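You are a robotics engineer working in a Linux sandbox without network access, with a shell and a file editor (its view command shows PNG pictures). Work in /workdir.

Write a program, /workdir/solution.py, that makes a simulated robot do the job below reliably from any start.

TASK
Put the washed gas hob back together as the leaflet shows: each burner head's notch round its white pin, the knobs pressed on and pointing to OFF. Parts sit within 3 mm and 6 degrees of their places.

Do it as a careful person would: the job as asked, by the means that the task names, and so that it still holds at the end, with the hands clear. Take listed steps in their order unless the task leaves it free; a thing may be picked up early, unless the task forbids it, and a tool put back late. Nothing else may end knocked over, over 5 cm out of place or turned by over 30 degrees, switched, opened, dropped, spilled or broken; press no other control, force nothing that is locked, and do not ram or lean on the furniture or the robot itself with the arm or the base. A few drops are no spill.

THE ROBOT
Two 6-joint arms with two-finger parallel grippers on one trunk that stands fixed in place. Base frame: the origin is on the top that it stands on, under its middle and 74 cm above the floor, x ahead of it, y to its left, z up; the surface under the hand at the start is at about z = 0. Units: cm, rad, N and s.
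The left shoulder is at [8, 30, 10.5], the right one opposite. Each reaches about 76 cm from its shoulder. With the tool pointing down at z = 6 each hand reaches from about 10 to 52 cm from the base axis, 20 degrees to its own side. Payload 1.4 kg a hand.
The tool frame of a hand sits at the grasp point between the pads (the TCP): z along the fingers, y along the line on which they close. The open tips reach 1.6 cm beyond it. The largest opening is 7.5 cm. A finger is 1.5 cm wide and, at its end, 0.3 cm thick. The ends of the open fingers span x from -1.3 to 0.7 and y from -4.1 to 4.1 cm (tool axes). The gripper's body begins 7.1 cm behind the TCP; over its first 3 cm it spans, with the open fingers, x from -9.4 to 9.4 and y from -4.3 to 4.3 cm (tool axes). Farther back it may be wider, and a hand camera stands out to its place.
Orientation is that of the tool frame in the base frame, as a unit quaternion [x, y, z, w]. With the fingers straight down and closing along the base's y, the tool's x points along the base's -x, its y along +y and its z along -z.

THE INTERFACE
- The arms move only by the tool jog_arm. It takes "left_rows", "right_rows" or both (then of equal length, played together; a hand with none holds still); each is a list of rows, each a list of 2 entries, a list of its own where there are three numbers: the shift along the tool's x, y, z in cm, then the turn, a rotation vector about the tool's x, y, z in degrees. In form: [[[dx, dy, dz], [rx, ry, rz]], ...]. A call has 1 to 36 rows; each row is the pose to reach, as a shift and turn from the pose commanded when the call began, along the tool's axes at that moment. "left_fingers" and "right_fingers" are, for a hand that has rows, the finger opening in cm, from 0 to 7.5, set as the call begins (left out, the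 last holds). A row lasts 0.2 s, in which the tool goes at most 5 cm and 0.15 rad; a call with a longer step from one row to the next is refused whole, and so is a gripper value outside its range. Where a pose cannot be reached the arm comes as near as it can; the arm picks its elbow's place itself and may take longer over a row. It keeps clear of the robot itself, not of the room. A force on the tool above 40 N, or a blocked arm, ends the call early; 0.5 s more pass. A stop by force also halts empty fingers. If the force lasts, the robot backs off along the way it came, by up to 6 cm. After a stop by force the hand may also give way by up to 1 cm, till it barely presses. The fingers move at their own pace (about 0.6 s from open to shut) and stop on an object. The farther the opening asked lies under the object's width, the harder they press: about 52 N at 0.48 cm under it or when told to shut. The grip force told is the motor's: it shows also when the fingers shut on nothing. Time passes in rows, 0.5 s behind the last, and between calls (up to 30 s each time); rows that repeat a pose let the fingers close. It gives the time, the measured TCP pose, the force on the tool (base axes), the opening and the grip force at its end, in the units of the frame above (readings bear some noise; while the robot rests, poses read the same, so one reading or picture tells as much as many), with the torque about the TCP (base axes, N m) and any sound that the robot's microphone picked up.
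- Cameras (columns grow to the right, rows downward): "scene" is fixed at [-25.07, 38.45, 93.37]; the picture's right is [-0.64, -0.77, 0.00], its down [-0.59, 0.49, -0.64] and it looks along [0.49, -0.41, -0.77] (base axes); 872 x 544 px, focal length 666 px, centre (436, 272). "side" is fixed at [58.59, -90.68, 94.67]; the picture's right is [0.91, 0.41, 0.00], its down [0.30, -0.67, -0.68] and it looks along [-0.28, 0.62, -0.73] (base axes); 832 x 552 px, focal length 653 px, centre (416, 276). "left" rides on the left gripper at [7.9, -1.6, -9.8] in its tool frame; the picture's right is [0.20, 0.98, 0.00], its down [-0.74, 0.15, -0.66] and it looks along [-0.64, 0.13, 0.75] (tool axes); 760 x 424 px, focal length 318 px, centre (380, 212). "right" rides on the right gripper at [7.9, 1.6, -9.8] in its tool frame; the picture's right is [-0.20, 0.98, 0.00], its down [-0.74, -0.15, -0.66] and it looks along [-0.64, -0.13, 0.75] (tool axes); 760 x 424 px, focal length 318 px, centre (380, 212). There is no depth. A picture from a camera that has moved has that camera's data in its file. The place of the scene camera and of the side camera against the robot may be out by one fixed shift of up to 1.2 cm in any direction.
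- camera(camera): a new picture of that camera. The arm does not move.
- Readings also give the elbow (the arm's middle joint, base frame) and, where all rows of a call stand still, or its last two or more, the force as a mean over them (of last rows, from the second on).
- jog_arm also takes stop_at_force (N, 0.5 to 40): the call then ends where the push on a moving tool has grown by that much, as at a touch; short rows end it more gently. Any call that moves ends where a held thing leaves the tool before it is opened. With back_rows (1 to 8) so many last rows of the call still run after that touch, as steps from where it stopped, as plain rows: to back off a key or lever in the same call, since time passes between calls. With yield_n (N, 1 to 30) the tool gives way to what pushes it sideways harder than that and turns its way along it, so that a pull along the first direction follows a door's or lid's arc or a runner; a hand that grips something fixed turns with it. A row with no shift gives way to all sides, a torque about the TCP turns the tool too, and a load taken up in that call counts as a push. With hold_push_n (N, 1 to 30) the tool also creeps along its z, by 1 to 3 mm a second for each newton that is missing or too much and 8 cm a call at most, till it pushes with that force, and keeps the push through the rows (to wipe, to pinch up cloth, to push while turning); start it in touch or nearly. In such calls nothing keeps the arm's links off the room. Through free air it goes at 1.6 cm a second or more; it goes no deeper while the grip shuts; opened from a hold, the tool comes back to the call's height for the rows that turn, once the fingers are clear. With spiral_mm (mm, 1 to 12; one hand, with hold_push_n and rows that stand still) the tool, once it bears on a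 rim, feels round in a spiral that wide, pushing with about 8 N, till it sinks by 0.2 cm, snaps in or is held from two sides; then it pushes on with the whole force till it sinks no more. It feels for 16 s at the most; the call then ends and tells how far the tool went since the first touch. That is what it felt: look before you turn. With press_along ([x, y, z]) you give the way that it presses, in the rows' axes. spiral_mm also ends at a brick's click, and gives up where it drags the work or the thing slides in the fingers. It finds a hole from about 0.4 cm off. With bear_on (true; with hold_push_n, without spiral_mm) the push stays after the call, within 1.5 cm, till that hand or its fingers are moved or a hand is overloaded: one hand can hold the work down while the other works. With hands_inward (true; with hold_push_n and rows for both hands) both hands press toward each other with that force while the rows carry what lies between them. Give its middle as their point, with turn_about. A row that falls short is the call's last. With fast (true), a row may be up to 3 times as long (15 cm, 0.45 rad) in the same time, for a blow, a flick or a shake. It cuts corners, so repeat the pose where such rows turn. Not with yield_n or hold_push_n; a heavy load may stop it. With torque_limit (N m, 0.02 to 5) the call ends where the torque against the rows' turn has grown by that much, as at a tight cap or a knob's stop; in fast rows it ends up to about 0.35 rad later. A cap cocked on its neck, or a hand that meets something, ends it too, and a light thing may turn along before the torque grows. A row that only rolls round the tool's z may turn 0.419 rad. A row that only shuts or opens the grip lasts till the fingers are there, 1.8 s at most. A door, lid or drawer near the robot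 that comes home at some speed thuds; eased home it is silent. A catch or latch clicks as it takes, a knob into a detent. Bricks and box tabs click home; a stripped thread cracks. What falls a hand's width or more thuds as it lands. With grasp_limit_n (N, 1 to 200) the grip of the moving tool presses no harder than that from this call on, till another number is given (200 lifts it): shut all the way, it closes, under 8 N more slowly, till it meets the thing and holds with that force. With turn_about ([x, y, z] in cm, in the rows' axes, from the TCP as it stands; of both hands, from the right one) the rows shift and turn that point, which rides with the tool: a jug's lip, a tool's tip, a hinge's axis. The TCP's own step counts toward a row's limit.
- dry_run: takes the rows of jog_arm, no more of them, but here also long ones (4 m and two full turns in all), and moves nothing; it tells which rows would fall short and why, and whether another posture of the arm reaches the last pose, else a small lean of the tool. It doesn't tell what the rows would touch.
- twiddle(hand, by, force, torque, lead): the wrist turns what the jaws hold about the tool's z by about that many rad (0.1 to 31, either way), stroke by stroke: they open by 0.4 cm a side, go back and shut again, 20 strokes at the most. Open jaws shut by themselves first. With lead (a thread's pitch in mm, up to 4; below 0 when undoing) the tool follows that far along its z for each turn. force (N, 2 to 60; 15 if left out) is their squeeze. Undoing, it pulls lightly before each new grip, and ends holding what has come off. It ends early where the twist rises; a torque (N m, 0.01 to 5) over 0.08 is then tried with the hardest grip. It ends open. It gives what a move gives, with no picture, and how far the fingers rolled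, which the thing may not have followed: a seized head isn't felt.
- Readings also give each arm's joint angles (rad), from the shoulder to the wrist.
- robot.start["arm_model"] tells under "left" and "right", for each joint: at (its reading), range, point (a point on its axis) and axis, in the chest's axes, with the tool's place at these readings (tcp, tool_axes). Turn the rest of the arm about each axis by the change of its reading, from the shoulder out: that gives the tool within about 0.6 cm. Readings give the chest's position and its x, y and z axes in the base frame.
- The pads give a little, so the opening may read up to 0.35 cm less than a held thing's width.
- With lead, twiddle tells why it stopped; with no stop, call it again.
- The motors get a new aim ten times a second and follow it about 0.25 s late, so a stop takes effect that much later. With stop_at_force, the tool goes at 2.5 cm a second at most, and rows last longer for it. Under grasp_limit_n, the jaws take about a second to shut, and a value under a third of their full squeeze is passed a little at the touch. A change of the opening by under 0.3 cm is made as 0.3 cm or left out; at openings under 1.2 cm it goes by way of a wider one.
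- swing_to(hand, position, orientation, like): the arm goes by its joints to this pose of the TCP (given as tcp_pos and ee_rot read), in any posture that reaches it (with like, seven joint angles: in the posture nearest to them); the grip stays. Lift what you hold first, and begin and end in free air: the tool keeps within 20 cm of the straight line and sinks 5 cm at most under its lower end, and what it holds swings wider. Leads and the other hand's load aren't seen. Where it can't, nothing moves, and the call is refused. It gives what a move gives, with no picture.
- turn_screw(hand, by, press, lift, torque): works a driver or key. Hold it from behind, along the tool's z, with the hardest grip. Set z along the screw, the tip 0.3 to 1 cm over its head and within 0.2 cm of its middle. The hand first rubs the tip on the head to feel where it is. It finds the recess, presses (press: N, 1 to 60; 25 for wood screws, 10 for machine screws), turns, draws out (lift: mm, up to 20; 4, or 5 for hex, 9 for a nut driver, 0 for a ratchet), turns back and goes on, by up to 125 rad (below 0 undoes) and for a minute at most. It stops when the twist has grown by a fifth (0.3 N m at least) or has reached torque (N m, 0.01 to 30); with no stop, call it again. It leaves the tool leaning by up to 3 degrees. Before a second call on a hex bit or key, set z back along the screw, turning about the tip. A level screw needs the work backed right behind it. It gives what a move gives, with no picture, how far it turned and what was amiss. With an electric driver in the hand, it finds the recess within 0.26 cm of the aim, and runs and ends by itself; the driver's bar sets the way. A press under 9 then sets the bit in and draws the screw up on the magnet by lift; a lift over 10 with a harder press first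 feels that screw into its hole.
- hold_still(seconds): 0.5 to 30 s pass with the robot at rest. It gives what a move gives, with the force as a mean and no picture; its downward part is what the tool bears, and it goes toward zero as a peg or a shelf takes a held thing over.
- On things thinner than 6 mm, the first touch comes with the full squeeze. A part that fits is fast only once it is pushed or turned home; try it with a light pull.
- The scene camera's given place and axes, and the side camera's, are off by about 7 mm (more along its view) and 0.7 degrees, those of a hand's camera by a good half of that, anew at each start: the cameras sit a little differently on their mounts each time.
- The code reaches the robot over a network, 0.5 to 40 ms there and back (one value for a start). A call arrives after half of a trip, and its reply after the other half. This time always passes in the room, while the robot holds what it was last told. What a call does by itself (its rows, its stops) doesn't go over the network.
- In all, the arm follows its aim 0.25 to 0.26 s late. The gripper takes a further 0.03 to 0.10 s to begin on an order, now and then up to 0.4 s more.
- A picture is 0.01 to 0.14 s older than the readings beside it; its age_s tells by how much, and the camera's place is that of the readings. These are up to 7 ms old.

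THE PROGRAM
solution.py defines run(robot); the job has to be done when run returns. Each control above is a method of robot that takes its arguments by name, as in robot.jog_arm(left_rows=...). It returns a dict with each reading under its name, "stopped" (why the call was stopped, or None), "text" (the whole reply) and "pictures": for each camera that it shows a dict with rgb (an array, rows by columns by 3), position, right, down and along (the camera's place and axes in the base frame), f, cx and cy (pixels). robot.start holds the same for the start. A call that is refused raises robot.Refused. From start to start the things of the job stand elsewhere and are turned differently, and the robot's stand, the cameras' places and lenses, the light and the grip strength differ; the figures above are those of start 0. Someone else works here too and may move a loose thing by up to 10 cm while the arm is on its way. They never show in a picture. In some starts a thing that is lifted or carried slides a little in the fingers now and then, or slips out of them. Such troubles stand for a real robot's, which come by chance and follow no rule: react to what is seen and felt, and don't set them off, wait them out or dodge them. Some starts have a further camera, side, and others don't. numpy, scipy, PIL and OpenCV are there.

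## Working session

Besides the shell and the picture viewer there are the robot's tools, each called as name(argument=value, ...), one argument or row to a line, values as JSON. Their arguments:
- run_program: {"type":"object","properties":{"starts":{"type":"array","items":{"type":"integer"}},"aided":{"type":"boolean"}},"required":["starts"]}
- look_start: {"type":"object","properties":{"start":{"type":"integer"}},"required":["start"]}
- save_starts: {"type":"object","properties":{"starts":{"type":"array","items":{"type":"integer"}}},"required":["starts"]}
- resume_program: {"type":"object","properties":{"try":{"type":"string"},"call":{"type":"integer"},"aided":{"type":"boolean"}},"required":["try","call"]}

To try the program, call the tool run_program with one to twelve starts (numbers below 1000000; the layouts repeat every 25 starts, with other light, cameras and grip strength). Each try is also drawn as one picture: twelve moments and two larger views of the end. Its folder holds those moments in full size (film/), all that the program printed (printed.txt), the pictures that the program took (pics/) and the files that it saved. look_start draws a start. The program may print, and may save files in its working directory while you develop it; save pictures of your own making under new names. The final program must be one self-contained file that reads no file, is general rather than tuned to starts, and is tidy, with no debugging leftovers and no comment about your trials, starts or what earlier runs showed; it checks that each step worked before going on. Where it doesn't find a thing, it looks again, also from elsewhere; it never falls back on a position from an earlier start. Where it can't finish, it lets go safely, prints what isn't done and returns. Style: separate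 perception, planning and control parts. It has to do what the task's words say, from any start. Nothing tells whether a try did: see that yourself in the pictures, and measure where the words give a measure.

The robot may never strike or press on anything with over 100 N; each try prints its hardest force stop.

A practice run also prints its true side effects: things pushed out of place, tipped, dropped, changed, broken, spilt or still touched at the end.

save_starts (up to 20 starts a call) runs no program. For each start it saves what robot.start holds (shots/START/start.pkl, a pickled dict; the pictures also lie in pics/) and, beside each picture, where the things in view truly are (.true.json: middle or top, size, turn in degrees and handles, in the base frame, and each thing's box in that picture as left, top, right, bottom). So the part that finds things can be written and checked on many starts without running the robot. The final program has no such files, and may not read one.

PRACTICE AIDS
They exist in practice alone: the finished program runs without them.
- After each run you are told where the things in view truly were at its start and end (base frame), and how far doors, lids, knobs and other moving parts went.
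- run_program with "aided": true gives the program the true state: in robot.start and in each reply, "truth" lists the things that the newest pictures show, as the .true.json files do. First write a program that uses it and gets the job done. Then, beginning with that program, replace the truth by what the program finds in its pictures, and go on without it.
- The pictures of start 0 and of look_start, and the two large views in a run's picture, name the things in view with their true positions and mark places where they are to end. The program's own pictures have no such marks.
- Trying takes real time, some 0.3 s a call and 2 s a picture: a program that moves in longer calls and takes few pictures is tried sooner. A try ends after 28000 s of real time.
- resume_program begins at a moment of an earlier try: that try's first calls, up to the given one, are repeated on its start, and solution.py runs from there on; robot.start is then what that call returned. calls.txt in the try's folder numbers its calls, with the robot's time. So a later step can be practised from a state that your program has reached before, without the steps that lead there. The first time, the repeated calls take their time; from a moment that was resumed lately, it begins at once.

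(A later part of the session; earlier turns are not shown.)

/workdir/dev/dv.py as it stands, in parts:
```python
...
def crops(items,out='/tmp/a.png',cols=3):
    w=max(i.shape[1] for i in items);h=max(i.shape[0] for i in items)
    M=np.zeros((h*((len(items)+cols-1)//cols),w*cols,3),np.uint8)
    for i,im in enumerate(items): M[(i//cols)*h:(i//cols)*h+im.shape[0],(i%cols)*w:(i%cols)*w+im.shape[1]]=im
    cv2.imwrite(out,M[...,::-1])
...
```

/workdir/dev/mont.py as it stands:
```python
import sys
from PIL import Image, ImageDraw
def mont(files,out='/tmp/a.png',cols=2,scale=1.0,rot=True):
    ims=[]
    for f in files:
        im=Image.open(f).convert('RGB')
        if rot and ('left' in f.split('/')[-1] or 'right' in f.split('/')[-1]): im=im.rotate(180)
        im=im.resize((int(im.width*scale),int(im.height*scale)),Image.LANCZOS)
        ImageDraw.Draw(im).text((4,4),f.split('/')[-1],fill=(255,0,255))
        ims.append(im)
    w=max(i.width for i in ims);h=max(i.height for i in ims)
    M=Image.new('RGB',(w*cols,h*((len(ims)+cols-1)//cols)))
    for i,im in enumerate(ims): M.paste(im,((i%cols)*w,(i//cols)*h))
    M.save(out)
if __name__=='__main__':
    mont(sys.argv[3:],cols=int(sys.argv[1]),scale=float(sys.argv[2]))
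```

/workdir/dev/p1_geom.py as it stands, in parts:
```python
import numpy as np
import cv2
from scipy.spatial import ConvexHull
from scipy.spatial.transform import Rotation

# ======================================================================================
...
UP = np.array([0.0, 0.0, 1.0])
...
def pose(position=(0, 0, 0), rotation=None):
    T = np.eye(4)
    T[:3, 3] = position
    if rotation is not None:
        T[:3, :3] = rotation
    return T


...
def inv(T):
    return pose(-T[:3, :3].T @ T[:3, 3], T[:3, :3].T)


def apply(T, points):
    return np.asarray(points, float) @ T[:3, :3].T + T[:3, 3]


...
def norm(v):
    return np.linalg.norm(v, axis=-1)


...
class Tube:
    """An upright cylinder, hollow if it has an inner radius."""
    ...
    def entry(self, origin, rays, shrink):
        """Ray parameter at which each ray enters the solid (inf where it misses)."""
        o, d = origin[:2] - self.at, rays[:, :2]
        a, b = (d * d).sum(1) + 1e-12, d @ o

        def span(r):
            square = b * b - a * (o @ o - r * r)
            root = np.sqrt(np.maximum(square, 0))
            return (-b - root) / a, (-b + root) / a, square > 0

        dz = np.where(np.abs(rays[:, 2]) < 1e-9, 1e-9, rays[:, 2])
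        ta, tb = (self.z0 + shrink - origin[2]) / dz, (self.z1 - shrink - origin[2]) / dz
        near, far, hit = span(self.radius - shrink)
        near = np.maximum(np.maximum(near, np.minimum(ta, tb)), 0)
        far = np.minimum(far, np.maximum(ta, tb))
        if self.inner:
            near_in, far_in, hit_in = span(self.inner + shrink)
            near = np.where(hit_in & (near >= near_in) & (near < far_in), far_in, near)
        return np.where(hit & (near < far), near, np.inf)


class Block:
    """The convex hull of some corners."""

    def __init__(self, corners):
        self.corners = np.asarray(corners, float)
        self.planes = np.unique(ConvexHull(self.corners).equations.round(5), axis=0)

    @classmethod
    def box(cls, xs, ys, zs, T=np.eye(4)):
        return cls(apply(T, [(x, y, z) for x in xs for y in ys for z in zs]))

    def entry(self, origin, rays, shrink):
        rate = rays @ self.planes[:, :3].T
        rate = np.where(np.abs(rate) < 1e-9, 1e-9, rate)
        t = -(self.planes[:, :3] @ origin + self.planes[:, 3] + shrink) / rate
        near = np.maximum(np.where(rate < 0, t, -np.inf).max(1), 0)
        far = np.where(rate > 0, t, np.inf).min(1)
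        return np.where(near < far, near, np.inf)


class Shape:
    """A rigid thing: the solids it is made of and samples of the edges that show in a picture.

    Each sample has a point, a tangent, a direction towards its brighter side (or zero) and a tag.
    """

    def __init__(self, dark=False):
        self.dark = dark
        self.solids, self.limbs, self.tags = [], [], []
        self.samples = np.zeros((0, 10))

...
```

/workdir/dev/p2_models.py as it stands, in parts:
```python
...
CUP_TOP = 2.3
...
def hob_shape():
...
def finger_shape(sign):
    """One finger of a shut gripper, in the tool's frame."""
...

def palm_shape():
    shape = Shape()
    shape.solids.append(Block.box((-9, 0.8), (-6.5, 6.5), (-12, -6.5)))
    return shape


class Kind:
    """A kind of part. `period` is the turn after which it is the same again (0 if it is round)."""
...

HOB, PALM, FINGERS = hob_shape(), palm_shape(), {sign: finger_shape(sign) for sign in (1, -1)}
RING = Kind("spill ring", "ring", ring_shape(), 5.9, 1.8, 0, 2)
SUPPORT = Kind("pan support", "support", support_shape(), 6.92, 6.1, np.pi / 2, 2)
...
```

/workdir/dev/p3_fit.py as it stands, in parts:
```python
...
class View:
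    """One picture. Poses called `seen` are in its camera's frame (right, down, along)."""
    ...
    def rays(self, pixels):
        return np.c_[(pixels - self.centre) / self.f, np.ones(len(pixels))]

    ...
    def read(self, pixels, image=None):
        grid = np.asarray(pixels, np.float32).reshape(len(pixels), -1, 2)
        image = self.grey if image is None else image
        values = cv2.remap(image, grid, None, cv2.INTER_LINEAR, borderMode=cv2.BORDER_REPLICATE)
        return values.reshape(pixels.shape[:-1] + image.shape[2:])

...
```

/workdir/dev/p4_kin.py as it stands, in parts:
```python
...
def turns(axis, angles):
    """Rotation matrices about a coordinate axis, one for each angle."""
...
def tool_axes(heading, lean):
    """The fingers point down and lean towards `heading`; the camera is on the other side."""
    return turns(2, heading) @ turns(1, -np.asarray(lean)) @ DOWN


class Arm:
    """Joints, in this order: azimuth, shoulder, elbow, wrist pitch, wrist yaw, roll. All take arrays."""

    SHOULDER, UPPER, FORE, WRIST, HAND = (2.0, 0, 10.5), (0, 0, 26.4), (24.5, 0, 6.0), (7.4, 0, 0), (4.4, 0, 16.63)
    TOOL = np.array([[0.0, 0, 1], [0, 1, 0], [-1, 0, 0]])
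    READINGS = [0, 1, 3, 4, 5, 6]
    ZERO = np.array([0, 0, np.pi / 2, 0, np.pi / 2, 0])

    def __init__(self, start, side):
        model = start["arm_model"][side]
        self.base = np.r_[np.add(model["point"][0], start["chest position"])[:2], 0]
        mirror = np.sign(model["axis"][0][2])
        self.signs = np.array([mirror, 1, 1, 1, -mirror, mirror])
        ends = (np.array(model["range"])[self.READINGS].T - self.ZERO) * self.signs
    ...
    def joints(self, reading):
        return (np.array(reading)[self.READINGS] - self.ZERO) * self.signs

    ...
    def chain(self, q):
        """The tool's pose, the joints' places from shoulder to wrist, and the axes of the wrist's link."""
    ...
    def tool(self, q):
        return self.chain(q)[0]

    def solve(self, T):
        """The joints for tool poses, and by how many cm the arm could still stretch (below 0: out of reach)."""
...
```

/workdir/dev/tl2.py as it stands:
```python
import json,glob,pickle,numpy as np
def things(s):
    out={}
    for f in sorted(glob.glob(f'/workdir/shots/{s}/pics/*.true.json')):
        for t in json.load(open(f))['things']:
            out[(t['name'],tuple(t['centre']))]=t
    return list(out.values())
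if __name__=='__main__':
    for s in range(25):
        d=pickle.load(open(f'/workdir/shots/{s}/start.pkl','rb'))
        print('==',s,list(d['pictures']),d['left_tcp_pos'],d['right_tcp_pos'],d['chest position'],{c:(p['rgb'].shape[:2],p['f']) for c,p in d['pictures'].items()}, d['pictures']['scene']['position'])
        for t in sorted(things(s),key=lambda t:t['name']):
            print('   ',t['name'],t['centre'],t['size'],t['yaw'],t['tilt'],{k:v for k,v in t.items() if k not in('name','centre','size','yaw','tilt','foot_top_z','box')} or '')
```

View /workdir/start0/pics/000_scene.png

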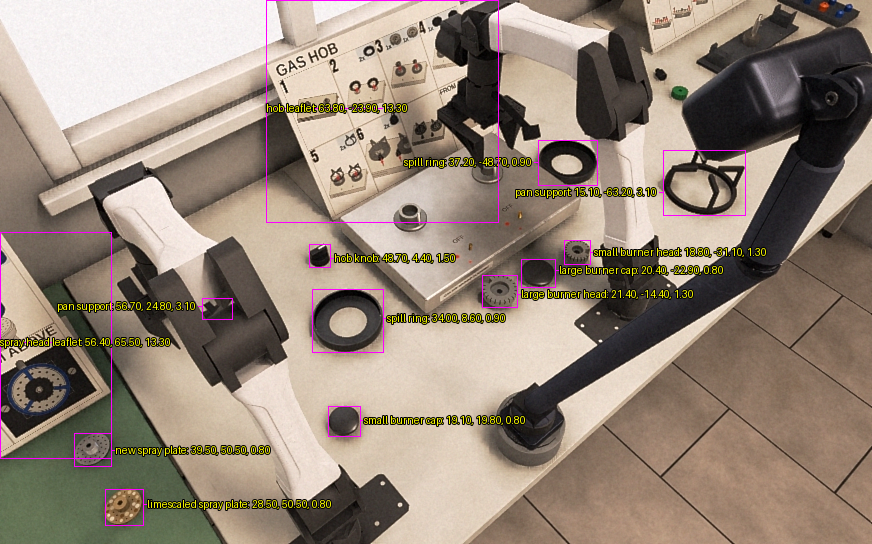

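```bash
cd /workdir/dev; cat > sc.py <<'E'
from dv import *
exec(open('p4_kin.py').read())
import re
st=pickle.load(open('../shots/0/start.pkl','rb'))
arm=Arm(st,'right')
d=pickle.load(open('../runs/005_start0/dry.pkl','rb'))
T0=pose([36,-30,10],tool_axes(0,0.2)); q0=arm.solve(T0)[0]
Q=[];Y=[]
for q,t in d:
    qs=np.linspace(q0,q,9)[1:]
    if t.startswith('every'):
        for x in qs: Q.append(x);Y.append(0)
    else:
        rows=[int(x) for x in re.search(r'row ([\d, ]+) \(',t).group(1).split(',')]
        if 'body' not in t: continue
        first=rows[0]
        for i,x in enumerate(qs):
            if i+1<first: Q.append(x);Y.append(0)
            elif i+1 in rows: Q.append(x);Y.append(1)
Q=np.array(Q);Y=np.array(Y)
print(len(Y),Y.sum(), [t[:120] for q,t in d if 'body' in t][:3])
T,pl,R=arm.chain(Q)
feat={'tcp':T[:,:3,3]}
for n,p in dict(cam=(8,1.6,-10),palm=(0,0,-9),back=(-7,0,-8),tip=(0,0,1.6)).items(): feat[n]=T[:,:3,3]+T[:,:3,:3]@np.array(p,float)
feat['wrist']=pl[3]
for i in np.where(Y==1)[0][::3]:
    print(' '.join(f"{n}:{norm(v[i,:2]-arm.base[:2]):5.1f},{norm(v[i,:2]):5.1f},{v[i,2]:5.1f}" for n,v in feat.items()), Q[i])
pickle.dump((Q,Y),open('sc.pkl','wb'))
E
python3 sc.py
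```

```text
3272 147 ["right hand would fall short: row 7, 8 (row 7: the arm would meet the robot's body; short by 1.9 cm and 0.035 rad; no cle", "right hand would fall short: row 8 (row 8: the arm would meet the robot's body; short by 2.2 cm and 0.175 rad; no clear ", "right hand would fall short: row 7, 8 (row 7: the arm would meet the robot's body; short by 0.5 cm and 0.017 rad; no cle"]
tcp: 13.9, 38.5,  4.0 cam:  6.4, 34.2, 14.5 palm: 14.4, 38.7, 13.0 back: 21.2, 42.4, 11.5 tip: 13.8, 38.5,  2.4 wrist: 19.2, 41.2, 20.3 [-0.14 -0.23  0.82  1.05 -0.02 -0.2 ]
tcp: 13.2, 33.2, 12.9 cam:  2.5, 28.4, 17.3 palm:  8.6, 31.4, 20.6 back: 15.1, 34.0, 23.3 tip: 14.0, 33.5, 11.5 wrist:  8.4, 31.3, 29.4 [ 0.25 -0.91  0.78  1.16 -0.05  0.07]
tcp: 11.9, 28.2,  7.2 cam:  3.4, 28.5, 16.8 palm: 11.4, 28.2, 16.2 back: 18.5, 28.5, 15.6 tip: 11.9, 28.2,  5.6 wrist: 15.4, 28.1, 24.1 [ 0.62 -0.47  0.81  1.18  0.   -0.05]
tcp: 10.5, 24.1,  6.4 cam:  4.6, 33.6, 13.0 palm:  8.1, 27.0, 14.8 back: 13.9, 21.0, 16.3 tip: 11.0, 23.6,  4.9 wrist:  9.3, 25.8, 23.5 [ 0.88 -0.85  0.98  1.16  0.24 -0.65]
tcp: 14.9, 33.5,  7.2 cam:  4.0, 29.3, 13.7 palm: 11.7, 32.4, 15.6 back: 18.6, 35.1, 17.2 tip: 15.4, 33.7,  5.7 wrist: 13.1, 32.8, 24.3 [ 0.23 -0.69  0.91  0.98  0.01 -0.02]
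tcp:  9.4, 39.0,  8.6 cam: 11.0, 38.0, 20.7 palm: 10.4, 40.7, 17.1 back: 14.5, 45.0, 13.9 tip:  9.3, 38.7,  7.1 wrist: 14.8, 45.2, 22.9 [-1.54 -0.39  0.83  1.4   0.2   0.64]
tcp: 13.7, 21.5,  8.1 cam:  4.3, 30.1, 15.0 palm: 11.1, 23.9, 16.6 back: 17.5, 18.4, 17.9 tip: 14.2, 21.1,  6.6 wrist: 12.7, 22.4, 25.3 [ 1.07 -0.68  0.87  1.09  0.14 -0.43]
tcp:  9.4, 23.5,  2.1 cam:  9.3, 21.9, 12.1 palm:  9.4, 23.5, 11.1 back: 14.7, 25.6, 10.1 tip:  9.4, 23.5,  0.5 wrist: 12.5, 24.6, 18.7 [ 0.89 -0.55  1.06  1.05 -0.    0.63]
tcp: 16.4, 24.1, 10.8 cam:  4.7, 29.8, 14.8 palm: 11.7, 26.4, 18.3 back: 17.8, 23.5, 21.3 tip: 17.2, 23.8,  9.4 wrist: 11.3, 26.7, 27.1 [ 0.73 -0.82  0.86  0.99  0.23 -0.37]
tcp: 13.0, 38.7,  8.7 cam:  5.0, 27.7, 13.1 palm:  8.7, 34.6, 16.4 back: 14.9, 40.2, 19.2 tip: 13.8, 39.4,  7.3 wrist:  8.6, 34.3, 25.2 [-0.13 -0.95  0.96  1.07 -0.24  0.37]
tcp: 14.8, 45.4,  5.9 cam:  4.9, 35.3, 13.6 palm: 12.7, 43.3, 14.6 back: 19.4, 49.8, 15.4 tip: 15.2, 45.8,  4.4 wrist: 14.9, 45.5, 23.1 [-1.27 -0.56  0.9   0.99  0.08 -0.3 ]
tcp:  9.5, 33.7,  7.4 cam:  9.8, 24.3, 16.3 palm:  8.9, 32.5, 16.3 back: 13.9, 39.5, 16.2 tip:  9.7, 33.9,  5.8 wrist: 11.0, 35.9, 24.4 [-0.15 -0.69  0.89  1.28 -0.09  0.75]
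tcp: 11.2, 23.2,  7.7 cam:  2.5, 32.0, 14.1 palm:  8.3, 25.9, 16.1 back: 14.7, 20.5, 17.7 tip: 11.8, 22.8,  6.2 wrist:  9.5, 24.8, 24.8 [ 0.99 -0.85  0.94  1.15  0.15 -0.41]
tcp: 12.9, 24.7,  2.9 cam:  8.1, 34.4,  9.0 palm: 10.8, 27.8, 11.2 back: 15.4, 21.9, 13.0 tip: 13.4, 24.2,  1.4 wrist: 11.4, 26.8, 19.9 [ 0.72 -0.72  1.09  0.96  0.32 -0.92]
tcp: 13.2, 22.4,  5.2 cam: 18.2, 15.8, 16.2 palm: 12.8, 23.6, 14.1 back: 12.4, 30.4, 12.2 tip: 13.3, 22.2,  3.6 wrist: 12.2, 29.0, 21.1 [ 0.53 -0.59  0.98  1.19  0.13  1.46]
tcp: 12.6, 38.1,  4.9 cam:  3.0, 31.4, 13.4 palm: 11.0, 37.1, 13.8 back: 18.1, 41.8, 14.0 tip: 12.9, 38.2,  3.4 wrist: 14.1, 39.0, 22.1 [-0.27 -0.57  0.94  1.02  0.01 -0.07]
tcp: 11.4, 42.0,  3.1 cam:  9.4, 36.2, 10.4 palm:  9.7, 40.1, 11.7 back: 15.0, 45.4, 12.7 tip: 11.7, 42.3,  1.6 wrist: 11.1, 41.7, 20.3 [-1.35 -0.73  1.07  1.01 -0.19  0.74]
tcp:  8.9, 27.1,  5.2 cam:  7.6, 24.3, 10.8 palm:  6.0, 26.1, 13.3 back: 11.4, 28.1, 15.5 tip:  9.5, 27.3,  3.8 wrist:  6.4, 26.2, 22.1 [ 1.02 -1.02  1.07  1.22 -0.33  0.8 ]
tcp: 12.3, 34.9, 10.1 cam:  2.0, 32.6, 15.4 palm:  8.5, 34.5, 18.1 back: 14.9, 36.1, 20.4 tip: 13.0, 35.0,  8.6 wrist:  9.1, 34.9, 26.8 [-0.17 -0.88  0.87  1.17  0.24 -0.4 ]
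tcp: 10.5, 40.0, 11.5 cam: 13.9, 39.1, 22.0 palm: 10.5, 40.2, 20.5 back: 13.1, 43.6, 19.1 tip: 10.4, 40.0,  9.9 wrist: 11.9, 42.5, 27.9 [-1.32 -0.6   0.72  1.48  0.05  1.06]
tcp:  9.3, 30.7,  6.1 cam:  9.3, 35.8, 17.7 palm:  9.0, 28.4, 14.8 back: 12.0, 21.9, 12.0 tip:  9.5, 31.1,  4.5 wrist: 11.5, 22.1, 21.0 [ 1.16 -0.57  0.99  1.3  -0.23 -0.82]
tcp: 12.0, 42.6,  3.0 cam: 14.4, 44.2, 14.8 palm: 12.3, 42.8, 11.7 back: 15.2, 44.0,  8.8 tip: 12.0, 42.6,  1.5 wrist: 15.1, 44.0, 17.8 [-1.96 -0.33  1.    1.08  0.22  0.9 ]
tcp:  8.5, 32.1,  4.5 cam:  3.6, 27.0, 13.4 palm:  7.4, 31.6, 13.4 back: 14.4, 35.6, 13.3 tip:  8.7, 32.2,  2.9 wrist: 10.8, 33.4, 21.5 [ 0.1  -0.72  1.02  1.15 -0.02  0.18]
tcp: 14.3, 22.9,  8.6 cam:  2.6, 28.1, 13.2 palm:  9.8, 24.9, 16.4 back: 16.3, 22.3, 19.0 tip: 15.1, 22.7,  7.2 wrist:  9.8, 24.9, 25.2 [ 0.96 -0.9   0.95  0.99  0.03 -0.04]
tcp:  8.2, 24.8,  4.3 cam: 14.8, 31.0, 12.8 palm:  9.1, 25.4, 13.2 back:  7.3, 23.3, 13.4 tip:  8.1, 24.7,  2.8 wrist:  7.6, 24.3, 21.5 [ 1.25 -0.81  1.04  1.4   0.16 -1.93]
tcp: 10.6, 21.7,  3.9 cam:  4.7, 28.2, 14.9 palm: 11.5, 20.5, 12.9 back: 17.7, 13.8, 10.9 tip: 10.4, 22.0,  2.4 wrist: 16.3, 15.1, 19.8 [ 1.54 -0.33  0.91  1.12 -0.06 -0.36]
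tcp:  8.6, 39.0,  6.2 cam: 10.5, 39.1, 15.6 palm:  8.6, 39.1, 15.2 back: 11.2, 39.1, 14.6 tip:  8.6, 39.0,  4.6 wrist:  9.5, 38.9, 23.1 [-0.81 -0.75  0.96  1.33  0.06 -1.13]
tcp: 11.5, 30.0,  5.6 cam: 10.4, 35.1, 17.1 palm: 11.4, 27.9, 14.3 back: 14.7, 21.6, 11.8 tip: 11.6, 30.4,  4.0 wrist: 14.0, 22.0, 20.8 [ 1.06 -0.46  0.94  1.2  -0.21 -0.86]
tcp: 11.7, 34.9,  9.1 cam: 14.2, 28.7, 19.5 palm: 11.2, 34.9, 18.0 back: 13.9, 41.4, 16.8 tip: 11.8, 34.9,  7.5 wrist: 12.2, 39.1, 25.5 [-0.44 -0.62  0.82  1.33  0.07  1.05]
tcp: 12.6, 22.0,  5.5 cam: 11.6, 30.7, 15.0 palm: 12.4, 22.5, 14.5 back: 15.6, 15.9, 13.9 tip: 12.7, 21.9,  3.9 wrist: 13.7, 18.8, 22.4 [ 1.37 -0.54  0.91  1.15  0.04 -1.05]
tcp: 13.1, 35.8,  6.3 cam:  4.4, 34.1, 14.5 palm: 11.5, 35.6, 15.1 back: 18.0, 37.0, 15.5 tip: 13.3, 35.8,  4.7 wrist: 14.0, 36.0, 23.5 [ 0.01 -0.58  0.89  1.07  0.08 -0.4 ]
tcp: 23.3,  7.4, 10.2 cam: 25.0, 12.8, 16.5 palm: 23.1,  7.9, 18.5 back: 24.9,  7.5, 20.2 tip: 23.4,  7.4,  8.7 wrist: 23.7,  7.0, 27.3 [ 1.81 -0.13  0.45  1.23 -0.38  1.39]
tcp: 24.2,  6.8,  4.1 cam: 17.3, 13.7, 13.9 palm: 24.0,  7.0, 13.1 back: 30.8,  4.8, 12.2 tip: 24.2,  6.8,  2.5 wrist: 28.0,  4.7, 20.8 [1.63 0.08 0.51 0.96 0.   0.26]
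tcp: 32.5,  4.7,  3.1 cam: 25.8,  5.2, 12.4 palm: 31.9,  3.9, 12.1 back: 37.1, 10.8, 11.7 tip: 32.6,  4.8,  1.5 wrist: 34.5,  7.5, 20.1 [ 1.96  0.31  0.25  0.94  0.06 -0.75]
tcp: 29.4,  3.1,  6.8 cam: 29.4,  8.0, 14.2 palm: 28.8,  1.8, 15.4 back: 31.4,  7.2, 16.3 tip: 29.5,  3.5,  5.2 wrist: 29.6,  2.7, 24.0 [ 1.68  0.09  0.36  1.04 -0.26  1.22]
tcp: 33.7,  6.6,  6.4 cam: 30.1,  0.5, 17.4 palm: 34.7,  7.8, 15.3 back: 40.3, 14.5, 13.4 tip: 33.5,  6.4,  4.8 wrist: 39.1, 13.1, 22.3 [ 1.48  0.52 -0.12  1.29  0.07  0.56]
tcp: 15.0, 16.9,  3.2 cam: 14.3, 19.4,  8.7 palm: 13.2, 17.4, 11.3 back: 16.8, 17.0, 13.4 tip: 15.4, 16.9,  1.7 wrist: 13.5, 17.3, 20.1 [ 1.66 -0.59  1.03  0.94 -0.41  1.13]
tcp: 18.2, 15.7,  3.4 cam: 15.3, 21.8, 14.8 palm: 18.4, 14.1, 12.2 back: 21.9,  8.7,  9.7 tip: 18.2, 16.0,  1.8 wrist: 21.2,  9.5, 18.6 [ 1.73 -0.11  0.79  0.99 -0.2  -0.89]
tcp: 26.5,  4.2,  7.6 cam: 19.2, 15.6, 13.0 palm: 24.3,  7.8, 15.7 back: 28.7,  2.0, 17.9 tip: 27.0,  3.7,  6.2 wrist: 24.8,  7.2, 24.4 [ 1.61 -0.14  0.58  0.88  0.39 -0.89]
tcp: 32.8,  2.4,  6.6 cam: 34.5,  5.5, 18.4 palm: 31.7,  3.2, 15.3 back: 29.2,  8.9, 12.6 tip: 33.0,  2.5,  5.1 wrist: 29.3,  8.6, 21.6 [ 2.05  0.1   0.45  0.94 -0.25 -1.87]
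tcp: 34.8,  5.9,  6.6 cam: 23.1,  7.5, 11.1 palm: 30.5,  2.3, 14.3 back: 36.7,  7.7, 17.0 tip: 35.6,  6.6,  5.2 wrist: 30.4,  2.3, 23.1 [ 1.84  0.03  0.5   0.54  0.19 -0.34]
tcp: 20.8, 10.0,  4.1 cam: 12.0, 19.9, 10.1 palm: 18.1, 12.5, 12.3 back: 23.6,  8.5, 14.2 tip: 21.4,  9.7,  2.6 wrist: 18.8, 11.8, 21.1 [ 1.78 -0.38  0.9   0.73  0.26 -0.67]
tcp: 28.8,  1.8,  5.2 cam: 29.8,  4.9, 17.2 palm: 29.5,  3.0, 13.8 back: 32.0,  9.0, 10.7 tip: 28.7,  1.9,  3.7 wrist: 32.1,  9.1, 19.7 [1.48 0.29 0.31 1.13 0.27 1.05]
tcp: 27.5,  3.2,  5.3 cam: 22.6, 11.1, 15.3 palm: 27.4,  3.3, 14.3 back: 31.7,  5.0, 13.2 tip: 27.6,  3.2,  3.7 wrist: 29.9,  3.1, 21.9 [ 1.87  0.14  0.4   1.02 -0.02 -0.88]
tcp: 29.1,  5.5,  9.3 cam: 25.4, 17.6, 13.3 palm: 26.4, 10.2, 16.8 back: 30.0,  4.2, 19.8 tip: 29.7,  4.7,  8.0 wrist: 26.2, 10.7, 25.6 [ 2.11 -0.11  0.51  0.88 -0.51  1.02]
tcp: 28.7,  7.1,  9.3 cam: 18.6, 16.2, 15.4 palm: 25.3,  9.0, 17.6 back: 32.0,  6.6, 19.4 tip: 29.3,  6.9,  7.8 wrist: 26.4,  8.3, 26.4 [ 2.02 -0.13  0.51  0.81 -0.1   0.24]
tcp: 25.6,  5.7,  5.8 cam: 31.0, 11.7, 14.3 palm: 26.0,  6.3, 14.7 back: 24.6,  6.9, 14.8 tip: 25.5,  5.7,  4.2 wrist: 25.2,  5.5, 22.9 [ 1.8  -0.04  0.54  1.1  -0.16  1.79]
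tcp: 34.5,  5.1,  9.7 cam: 34.9,  5.9, 19.9 palm: 34.5,  5.3, 18.7 back: 34.3, 10.7, 17.5 tip: 34.5,  5.1,  8.1 wrist: 34.2,  8.7, 26.2 [ 2.01  0.27  0.06  1.24 -0.03 -1.57]
tcp: 27.6,  6.6,  9.3 cam: 24.5, 13.3, 20.3 palm: 27.6,  5.3, 18.2 back: 30.5,  1.8, 16.1 tip: 27.6,  6.9,  7.7 wrist: 29.5,  1.4, 25.0 [ 1.8   0.11  0.3   1.19 -0.16 -1.06]
```

```bash
cd /workdir/dev; cat > sc2.py <<'E'
from dv import *
exec(open('p4_kin.py').read())
from scipy.optimize import minimize
st=pickle.load(open('../shots/0/start.pkl','rb'))
arm=Arm(st,'right')
Q,Y=pickle.load(open('sc.pkl','rb'))
T,pl,R=arm.chain(Q)
S=np.array([(0,3.9,0.6,0.8),(0,-3.9,0.6,0.8),(-1.2,4.2,-2,1.6),(-1.2,-4.2,-2,1.6),(-3,4.4,-5.5,2.6),(-3,-4.4,-5.5,2.6),
 (-4.4,0,-10,4.8),(-4.4,0,-15,4.2),(3,0,-12,2.5),(8.6,1.6,-11.5,3.0)],float)
def seg(P,a,b):
    d=b-a; t=np.clip(((P-a)*d).sum(-1)/(d*d).sum(-1),0,1); return norm(P-a-t[...,None]*d)
def clear(p,parts=False):
    S2=S.copy(); S2[-1]=p[:4]; S2[6,3]=p[4]; S2[4:6,3]=p[5]
    P=T[:,None,:3,3]+np.einsum('nij,kj->nki',T[:,:3,:3],S2[:,:3])
    a=seg(P,arm.base,arm.base+[0,0,8])-p[6]
    b=seg(P,pl[0][:,None],pl[1][:,None])-p[7]
    c=seg(P,np.zeros(3),np.array([0,0,3.]))-p[8]
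    e=seg(P,np.array([0,0,4.]),np.array([p[9],0,34.]))-p[10]
    D=np.stack([a,b,c,e],-1)-S2[:,3,None]
    return D if parts else D.min((1,2))
p0=np.array([8.6,1.6,-11.5,3,4.8,2.6,5,4,4.5,-5,2.5])
def loss(p):
    c=clear(p); return np.logaddexp(0,np.where(Y==1,c,-c)*3).sum()+0.3*((p-p0)**2).sum()
r=minimize(loss,p0,method='Powell'); print(r.x,r.fun)
c=clear(r.x); print('hit', np.sort(c[Y==1])[-20:]); print('free',np.sort(c[Y==0])[:20])
D=clear(r.x,True)
import collections
print(collections.Counter([np.unravel_index(d.argmin(),d.shape) for d in D[Y==1]]))
E
python3 sc2.py
```

```text
[  8.52   2.03 -11.76   2.05   8.28   3.94   6.08   3.86   5.44  -5.58   1.18] 70.95042168937418
hit [-0.17 -0.14 -0.13 -0.06 -0.03 -0.02 -0.    0.03  0.09  0.1   0.1   0.15  0.33  0.37  0.44  0.68  0.69  1.23  1.44  1.69]
free [-1.02 -0.95 -0.68 -0.59 -0.52 -0.31 -0.2  -0.11  0.01  0.02  0.04  0.06  0.11  0.12  0.13  0.17  0.18  0.21  0.24  0.24]
Counter({(np.int64(9), np.int64(1)): 45, (np.int64(6), np.int64(3)): 32, (np.int64(6), np.int64(1)): 12, (np.int64(5), np.int64(1)): 11, (np.int64(4), np.int64(1)): 11, (np.int64(0), np.int64(2)): 7, (np.int64(4), np.int64(0)): 6, (np.int64(9), np.int64(3)): 4, (np.int64(5), np.int64(0)): 3, (np.int64(1), np.int64(2)): 3, (np.int64(9), np.int64(0)): 2, (np.int64(1), np.int64(0)): 2, (np.int64(6), np.int64(2)): 2, (np.int64(5), np.int64(2)): 2, (np.int64(8), np.int64(3)): 2, (np.int64(3), np.int64(1)): 1, (np.int64(2), np.int64(1)): 1, (np.int64(9), np.int64(2)): 1})
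```

View /workdir/start0/pics/000_side.png

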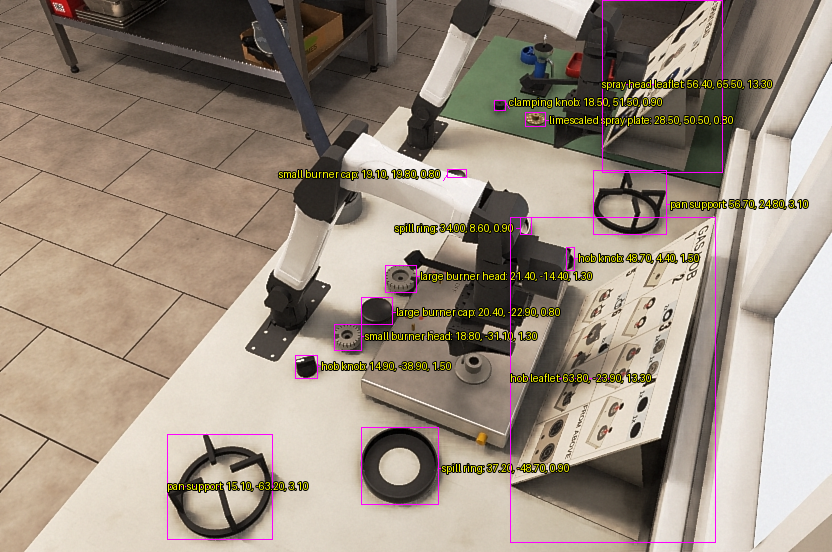

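```bash
cd /workdir/dev; cat > m1.py <<'E'
from dv import *
exec(open('p3_fit.py').read()); exec(open('p4_kin.py').read())
st=pickle.load(open('../shots/0/start.pkl','rb'))
v=View(st['pictures']['scene'])
for px in [(531,425),(545,395),(760,262),(835,110),(700,125),(860,50)]:
    d=v.told[:3,:3]@v.rays(np.array([px],float))[0]; o=v.told[:3,3]
    print(px,o+d*(-o[1]/d[1]))
v=View(st['pictures']['side'])
for px in [(345,205),(320,150),(265,0)]:
    d=v.told[:3,:3]@v.rays(np.array([px],float))[0]; o=v.told[:3,3]
    print(px,o+d*(-o[1]/d[1]))
E
python3 m1.py; python3 mont.py 3 0.42 ../shots/{3,4,9,16,17,20}/pics/000_scene.png
```

```text
(531, 425) [-0.2   0.    7.15]
(545, 395) [-1.21  0.   17.04]
(760, 262) [-15.98   0.    56.58]
(835, 110) [-15.4    0.    69.64]
(700, 125) [-8.    0.   64.17]
(860, 50) [-15.02   0.    73.36]
(345, 205) [0.9  0.   2.25]
(320, 150) [-3.67  0.   15.24]
(265, 0) [-10.96   0.    44.51]
```

View /tmp/a.png

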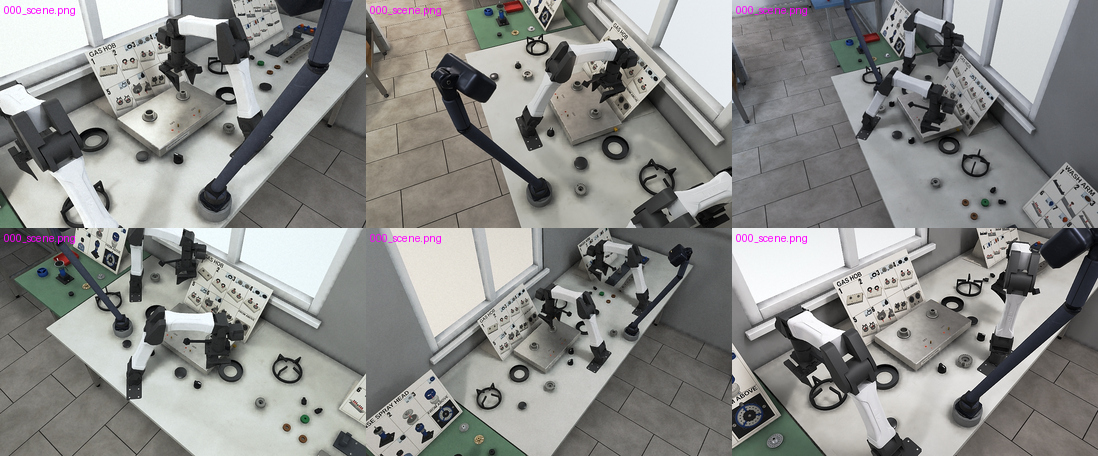

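```bash
cd /workdir/dev; python3 - <<'E'
s=open('p1_geom.py').read()
s=s.replace('''import numpy as np
import cv2
from scipy.spatial''','''import cv2
import numpy as np
from scipy.linalg import block_diag
from scipy.spatial''')
s=s.replace('''        return np.where(hit & (near < far), near, np.inf)

''','''        return np.where(hit & (near < far), near, np.inf)

    def distance(self, points):
        r, z = norm(points[..., :2] - self.at), points[..., 2]
        across = np.maximum(r - self.radius, self.inner - r) if self.inner else r - self.radius
        along = np.maximum(z - self.z1, self.z0 - z)
        return np.where((across > 0) & (along > 0), np.hypot(across, along), np.maximum(across, along))


class Rod:
    """Everything within a radius of a line segment."""

    def __init__(self, a, b, radius):
        self.a, self.span, self.radius = np.asarray(a, float), np.subtract(b, a), radius

    def entry(self, origin, rays, shrink):
        """Where each ray passes closest to the rod's axis, if it goes through the rod."""
        squares, offset = (rays * rays).sum(1), self.a - origin

        def across(v):
            return v - rays * ((rays @ v) / squares)[:, None]

        a, b = across(offset), across(self.span)
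        s = np.clip(-(a * b).sum(1) / ((b * b).sum(1) + 1e-9), 0, 1)[:, None]
        t = ((offset + s * self.span) * rays).sum(1) / squares
        return np.where((norm(a + s * b) < self.radius - shrink) & (t > 0), t, np.inf)

    def distance(self, points):
        s = np.clip((points - self.a) @ self.span / (self.span @ self.span + 1e-9), 0, 1)
        return norm(points - self.a - s[..., None] * self.span) - self.radius

''')
s=s.replace('''        return np.where(near < far, near, np.inf)


class Shape''','''        return np.where(near < far, near, np.inf)

    def distance(self, points):
        return (points @ self.planes[:, :3].T + self.planes[:, 3]).max(-1)


class Shape''')
s=s.replace('''    def __init__(self, dark=False):
        self.dark = dark
        self.solids, self.limbs, self.tags = [], [], []''','''    def __init__(self, solids=(), dark=False):
        self.dark = dark
        self.solids, self.limbs, self.tags = list(solids), [], []''')
s=s.rstrip()+'''

    def distance(self, T, points):
        points = apply(inv(T), points)
        return np.min([solid.distance(points) for solid in self.solids], axis=0)


'''
open('p1_geom.py','w').write(s)
s=open('p2_models.py').read()
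s=s.replace('''def palm_shape():
    shape = Shape()
    shape.solids.append(Block.box((-9, 0.8), (-6.5, 6.5), (-12, -6.5)))
    return shape


''','')
s=s.replace('''HOB, PALM, FINGERS = hob_shape(), palm_shape(), {sign: finger_shape(sign) for sign in (1, -1)}
''','''FINGERS = {sign: finger_shape(sign) for sign in (1, -1)}
PALM = Shape([Block.box((-9, 0.8), (-6.5, 6.5), (-12, -6.5))])
MAST = Shape([Tube(5.0, 0, 5), Rod((0, 0, 5), (-1, 0, 10), 3.6), Rod((-1, 0, 8), (-16, 0, 57), 2.6),
              Rod((-16, 0, 57), (-15, 0, 70), 3.0), Rod((-13, -4, 69), (-13, 4, 69), 6.0)])
HOB = Kind("hob", "hob", hob_shape(), 22.4, CUP_TOP, 2 * np.pi, 1)
''')
open('p2_models.py','w').write(s)
s=open('p4_kin.py').read()
s=s.rstrip()+'''

    def links(self, q):
        """The arm down to the gripper's body, as rods: (one end, other end, radius)."""
        T, (shoulder, elbow, fore, wrist), _ = self.chain(q)
        bend = elbow + turns(2, q[..., 0]) @ turns(1, q[..., 1] + q[..., 2]) @ (3.0, 0, 5.0)
        palm = T[..., :3, 3] + T[..., :3, :3] @ (-4.4, 0, -11.5)
        return [(shoulder, elbow, 3.9), (elbow, bend, 5.0), (bend, fore, 3.9), (fore, wrist, 4.6), (wrist, palm, 4.8)]

    def body(self, q):
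        """The whole arm, roughly, as it hides things and stands in the way."""
        T = self.tool(q)
        rods = self.links(q) + [(self.base + 3 * UP, self.base + 9 * UP, 4.8)]
        rods += [(*apply(T, ends), radius) for *ends, radius in self.HAND_RODS]
        return Shape([Rod(*rod) for rod in rods] + [Block.box((-3.9, 3.9), (-10.2, 10.2), (0, 0.6), pose(self.base))])


'''
s=s.replace('''    READINGS =''','''    HAND_RODS = [((-2, 0, -12), (9, 0, -12.5), 3.6), ((-4, -4, -8.5), (-4, 4, -8.5), 4.5),
                 ((-2.5, 4, -5), (0, 3.9, 0), 2.2), ((-2.5, -4, -5), (0, -3.9, 0), 2.2)]
    READINGS =''')
open('p4_kin.py','w').write(s)
E
cat > lib.py <<'E'
import json,pickle,glob,sys,os,time
PARTS=sorted(glob.glob('/workdir/dev/p[0-9]*_*.py'))
for _f in PARTS: exec(compile(open(_f).read(),_f,'exec'))
from dv import loadpic,crops,zoom,overlay
from tl2 import things as true_things
np.set_printoptions(suppress=True,linewidth=200,precision=2)
def start(n): return pickle.load(open(f'/workdir/shots/{n}/start.pkl','rb'))
E
cat > m2.py <<'E'
from lib import *
ims=[]
for n,c in ((0,'scene'),(0,'side'),(4,'scene'),(16,'scene')):
    st=start(n); v=View(st['pictures'][c])
    W=inv(v.told)
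    bl=[(MAST,W)]+[((a:=Arm(st,s)).body(a.joints(st[s+'_joint angles'])),W) for s in('left','right')]
    h,w=v.grey.shape
    px=np.mgrid[0:h:2,0:w:2][::-1].reshape(2,-1).T.astype(float)
    m=np.zeros(len(px),bool)
    for sh,T in bl: m|=np.isfinite(sh.entry(T,np.zeros(3),v.rays(px)))
    m=cv2.resize(m.reshape((h+1)//2,-1).astype(np.uint8),(w,h))
    im=v.rgb.astype(np.uint8).copy()
    cv2.drawContours(im,cv2.findContours(m,cv2.RETR_LIST,cv2.CHAIN_APPROX_NONE)[0],-1,(255,0,0),1)
    ims.append(cv2.resize(im,None,fx=.7,fy=.7,interpolation=cv2.INTER_AREA))
crops(ims,cols=2)
E
python3 m2.py
```

```text
(no output)
```

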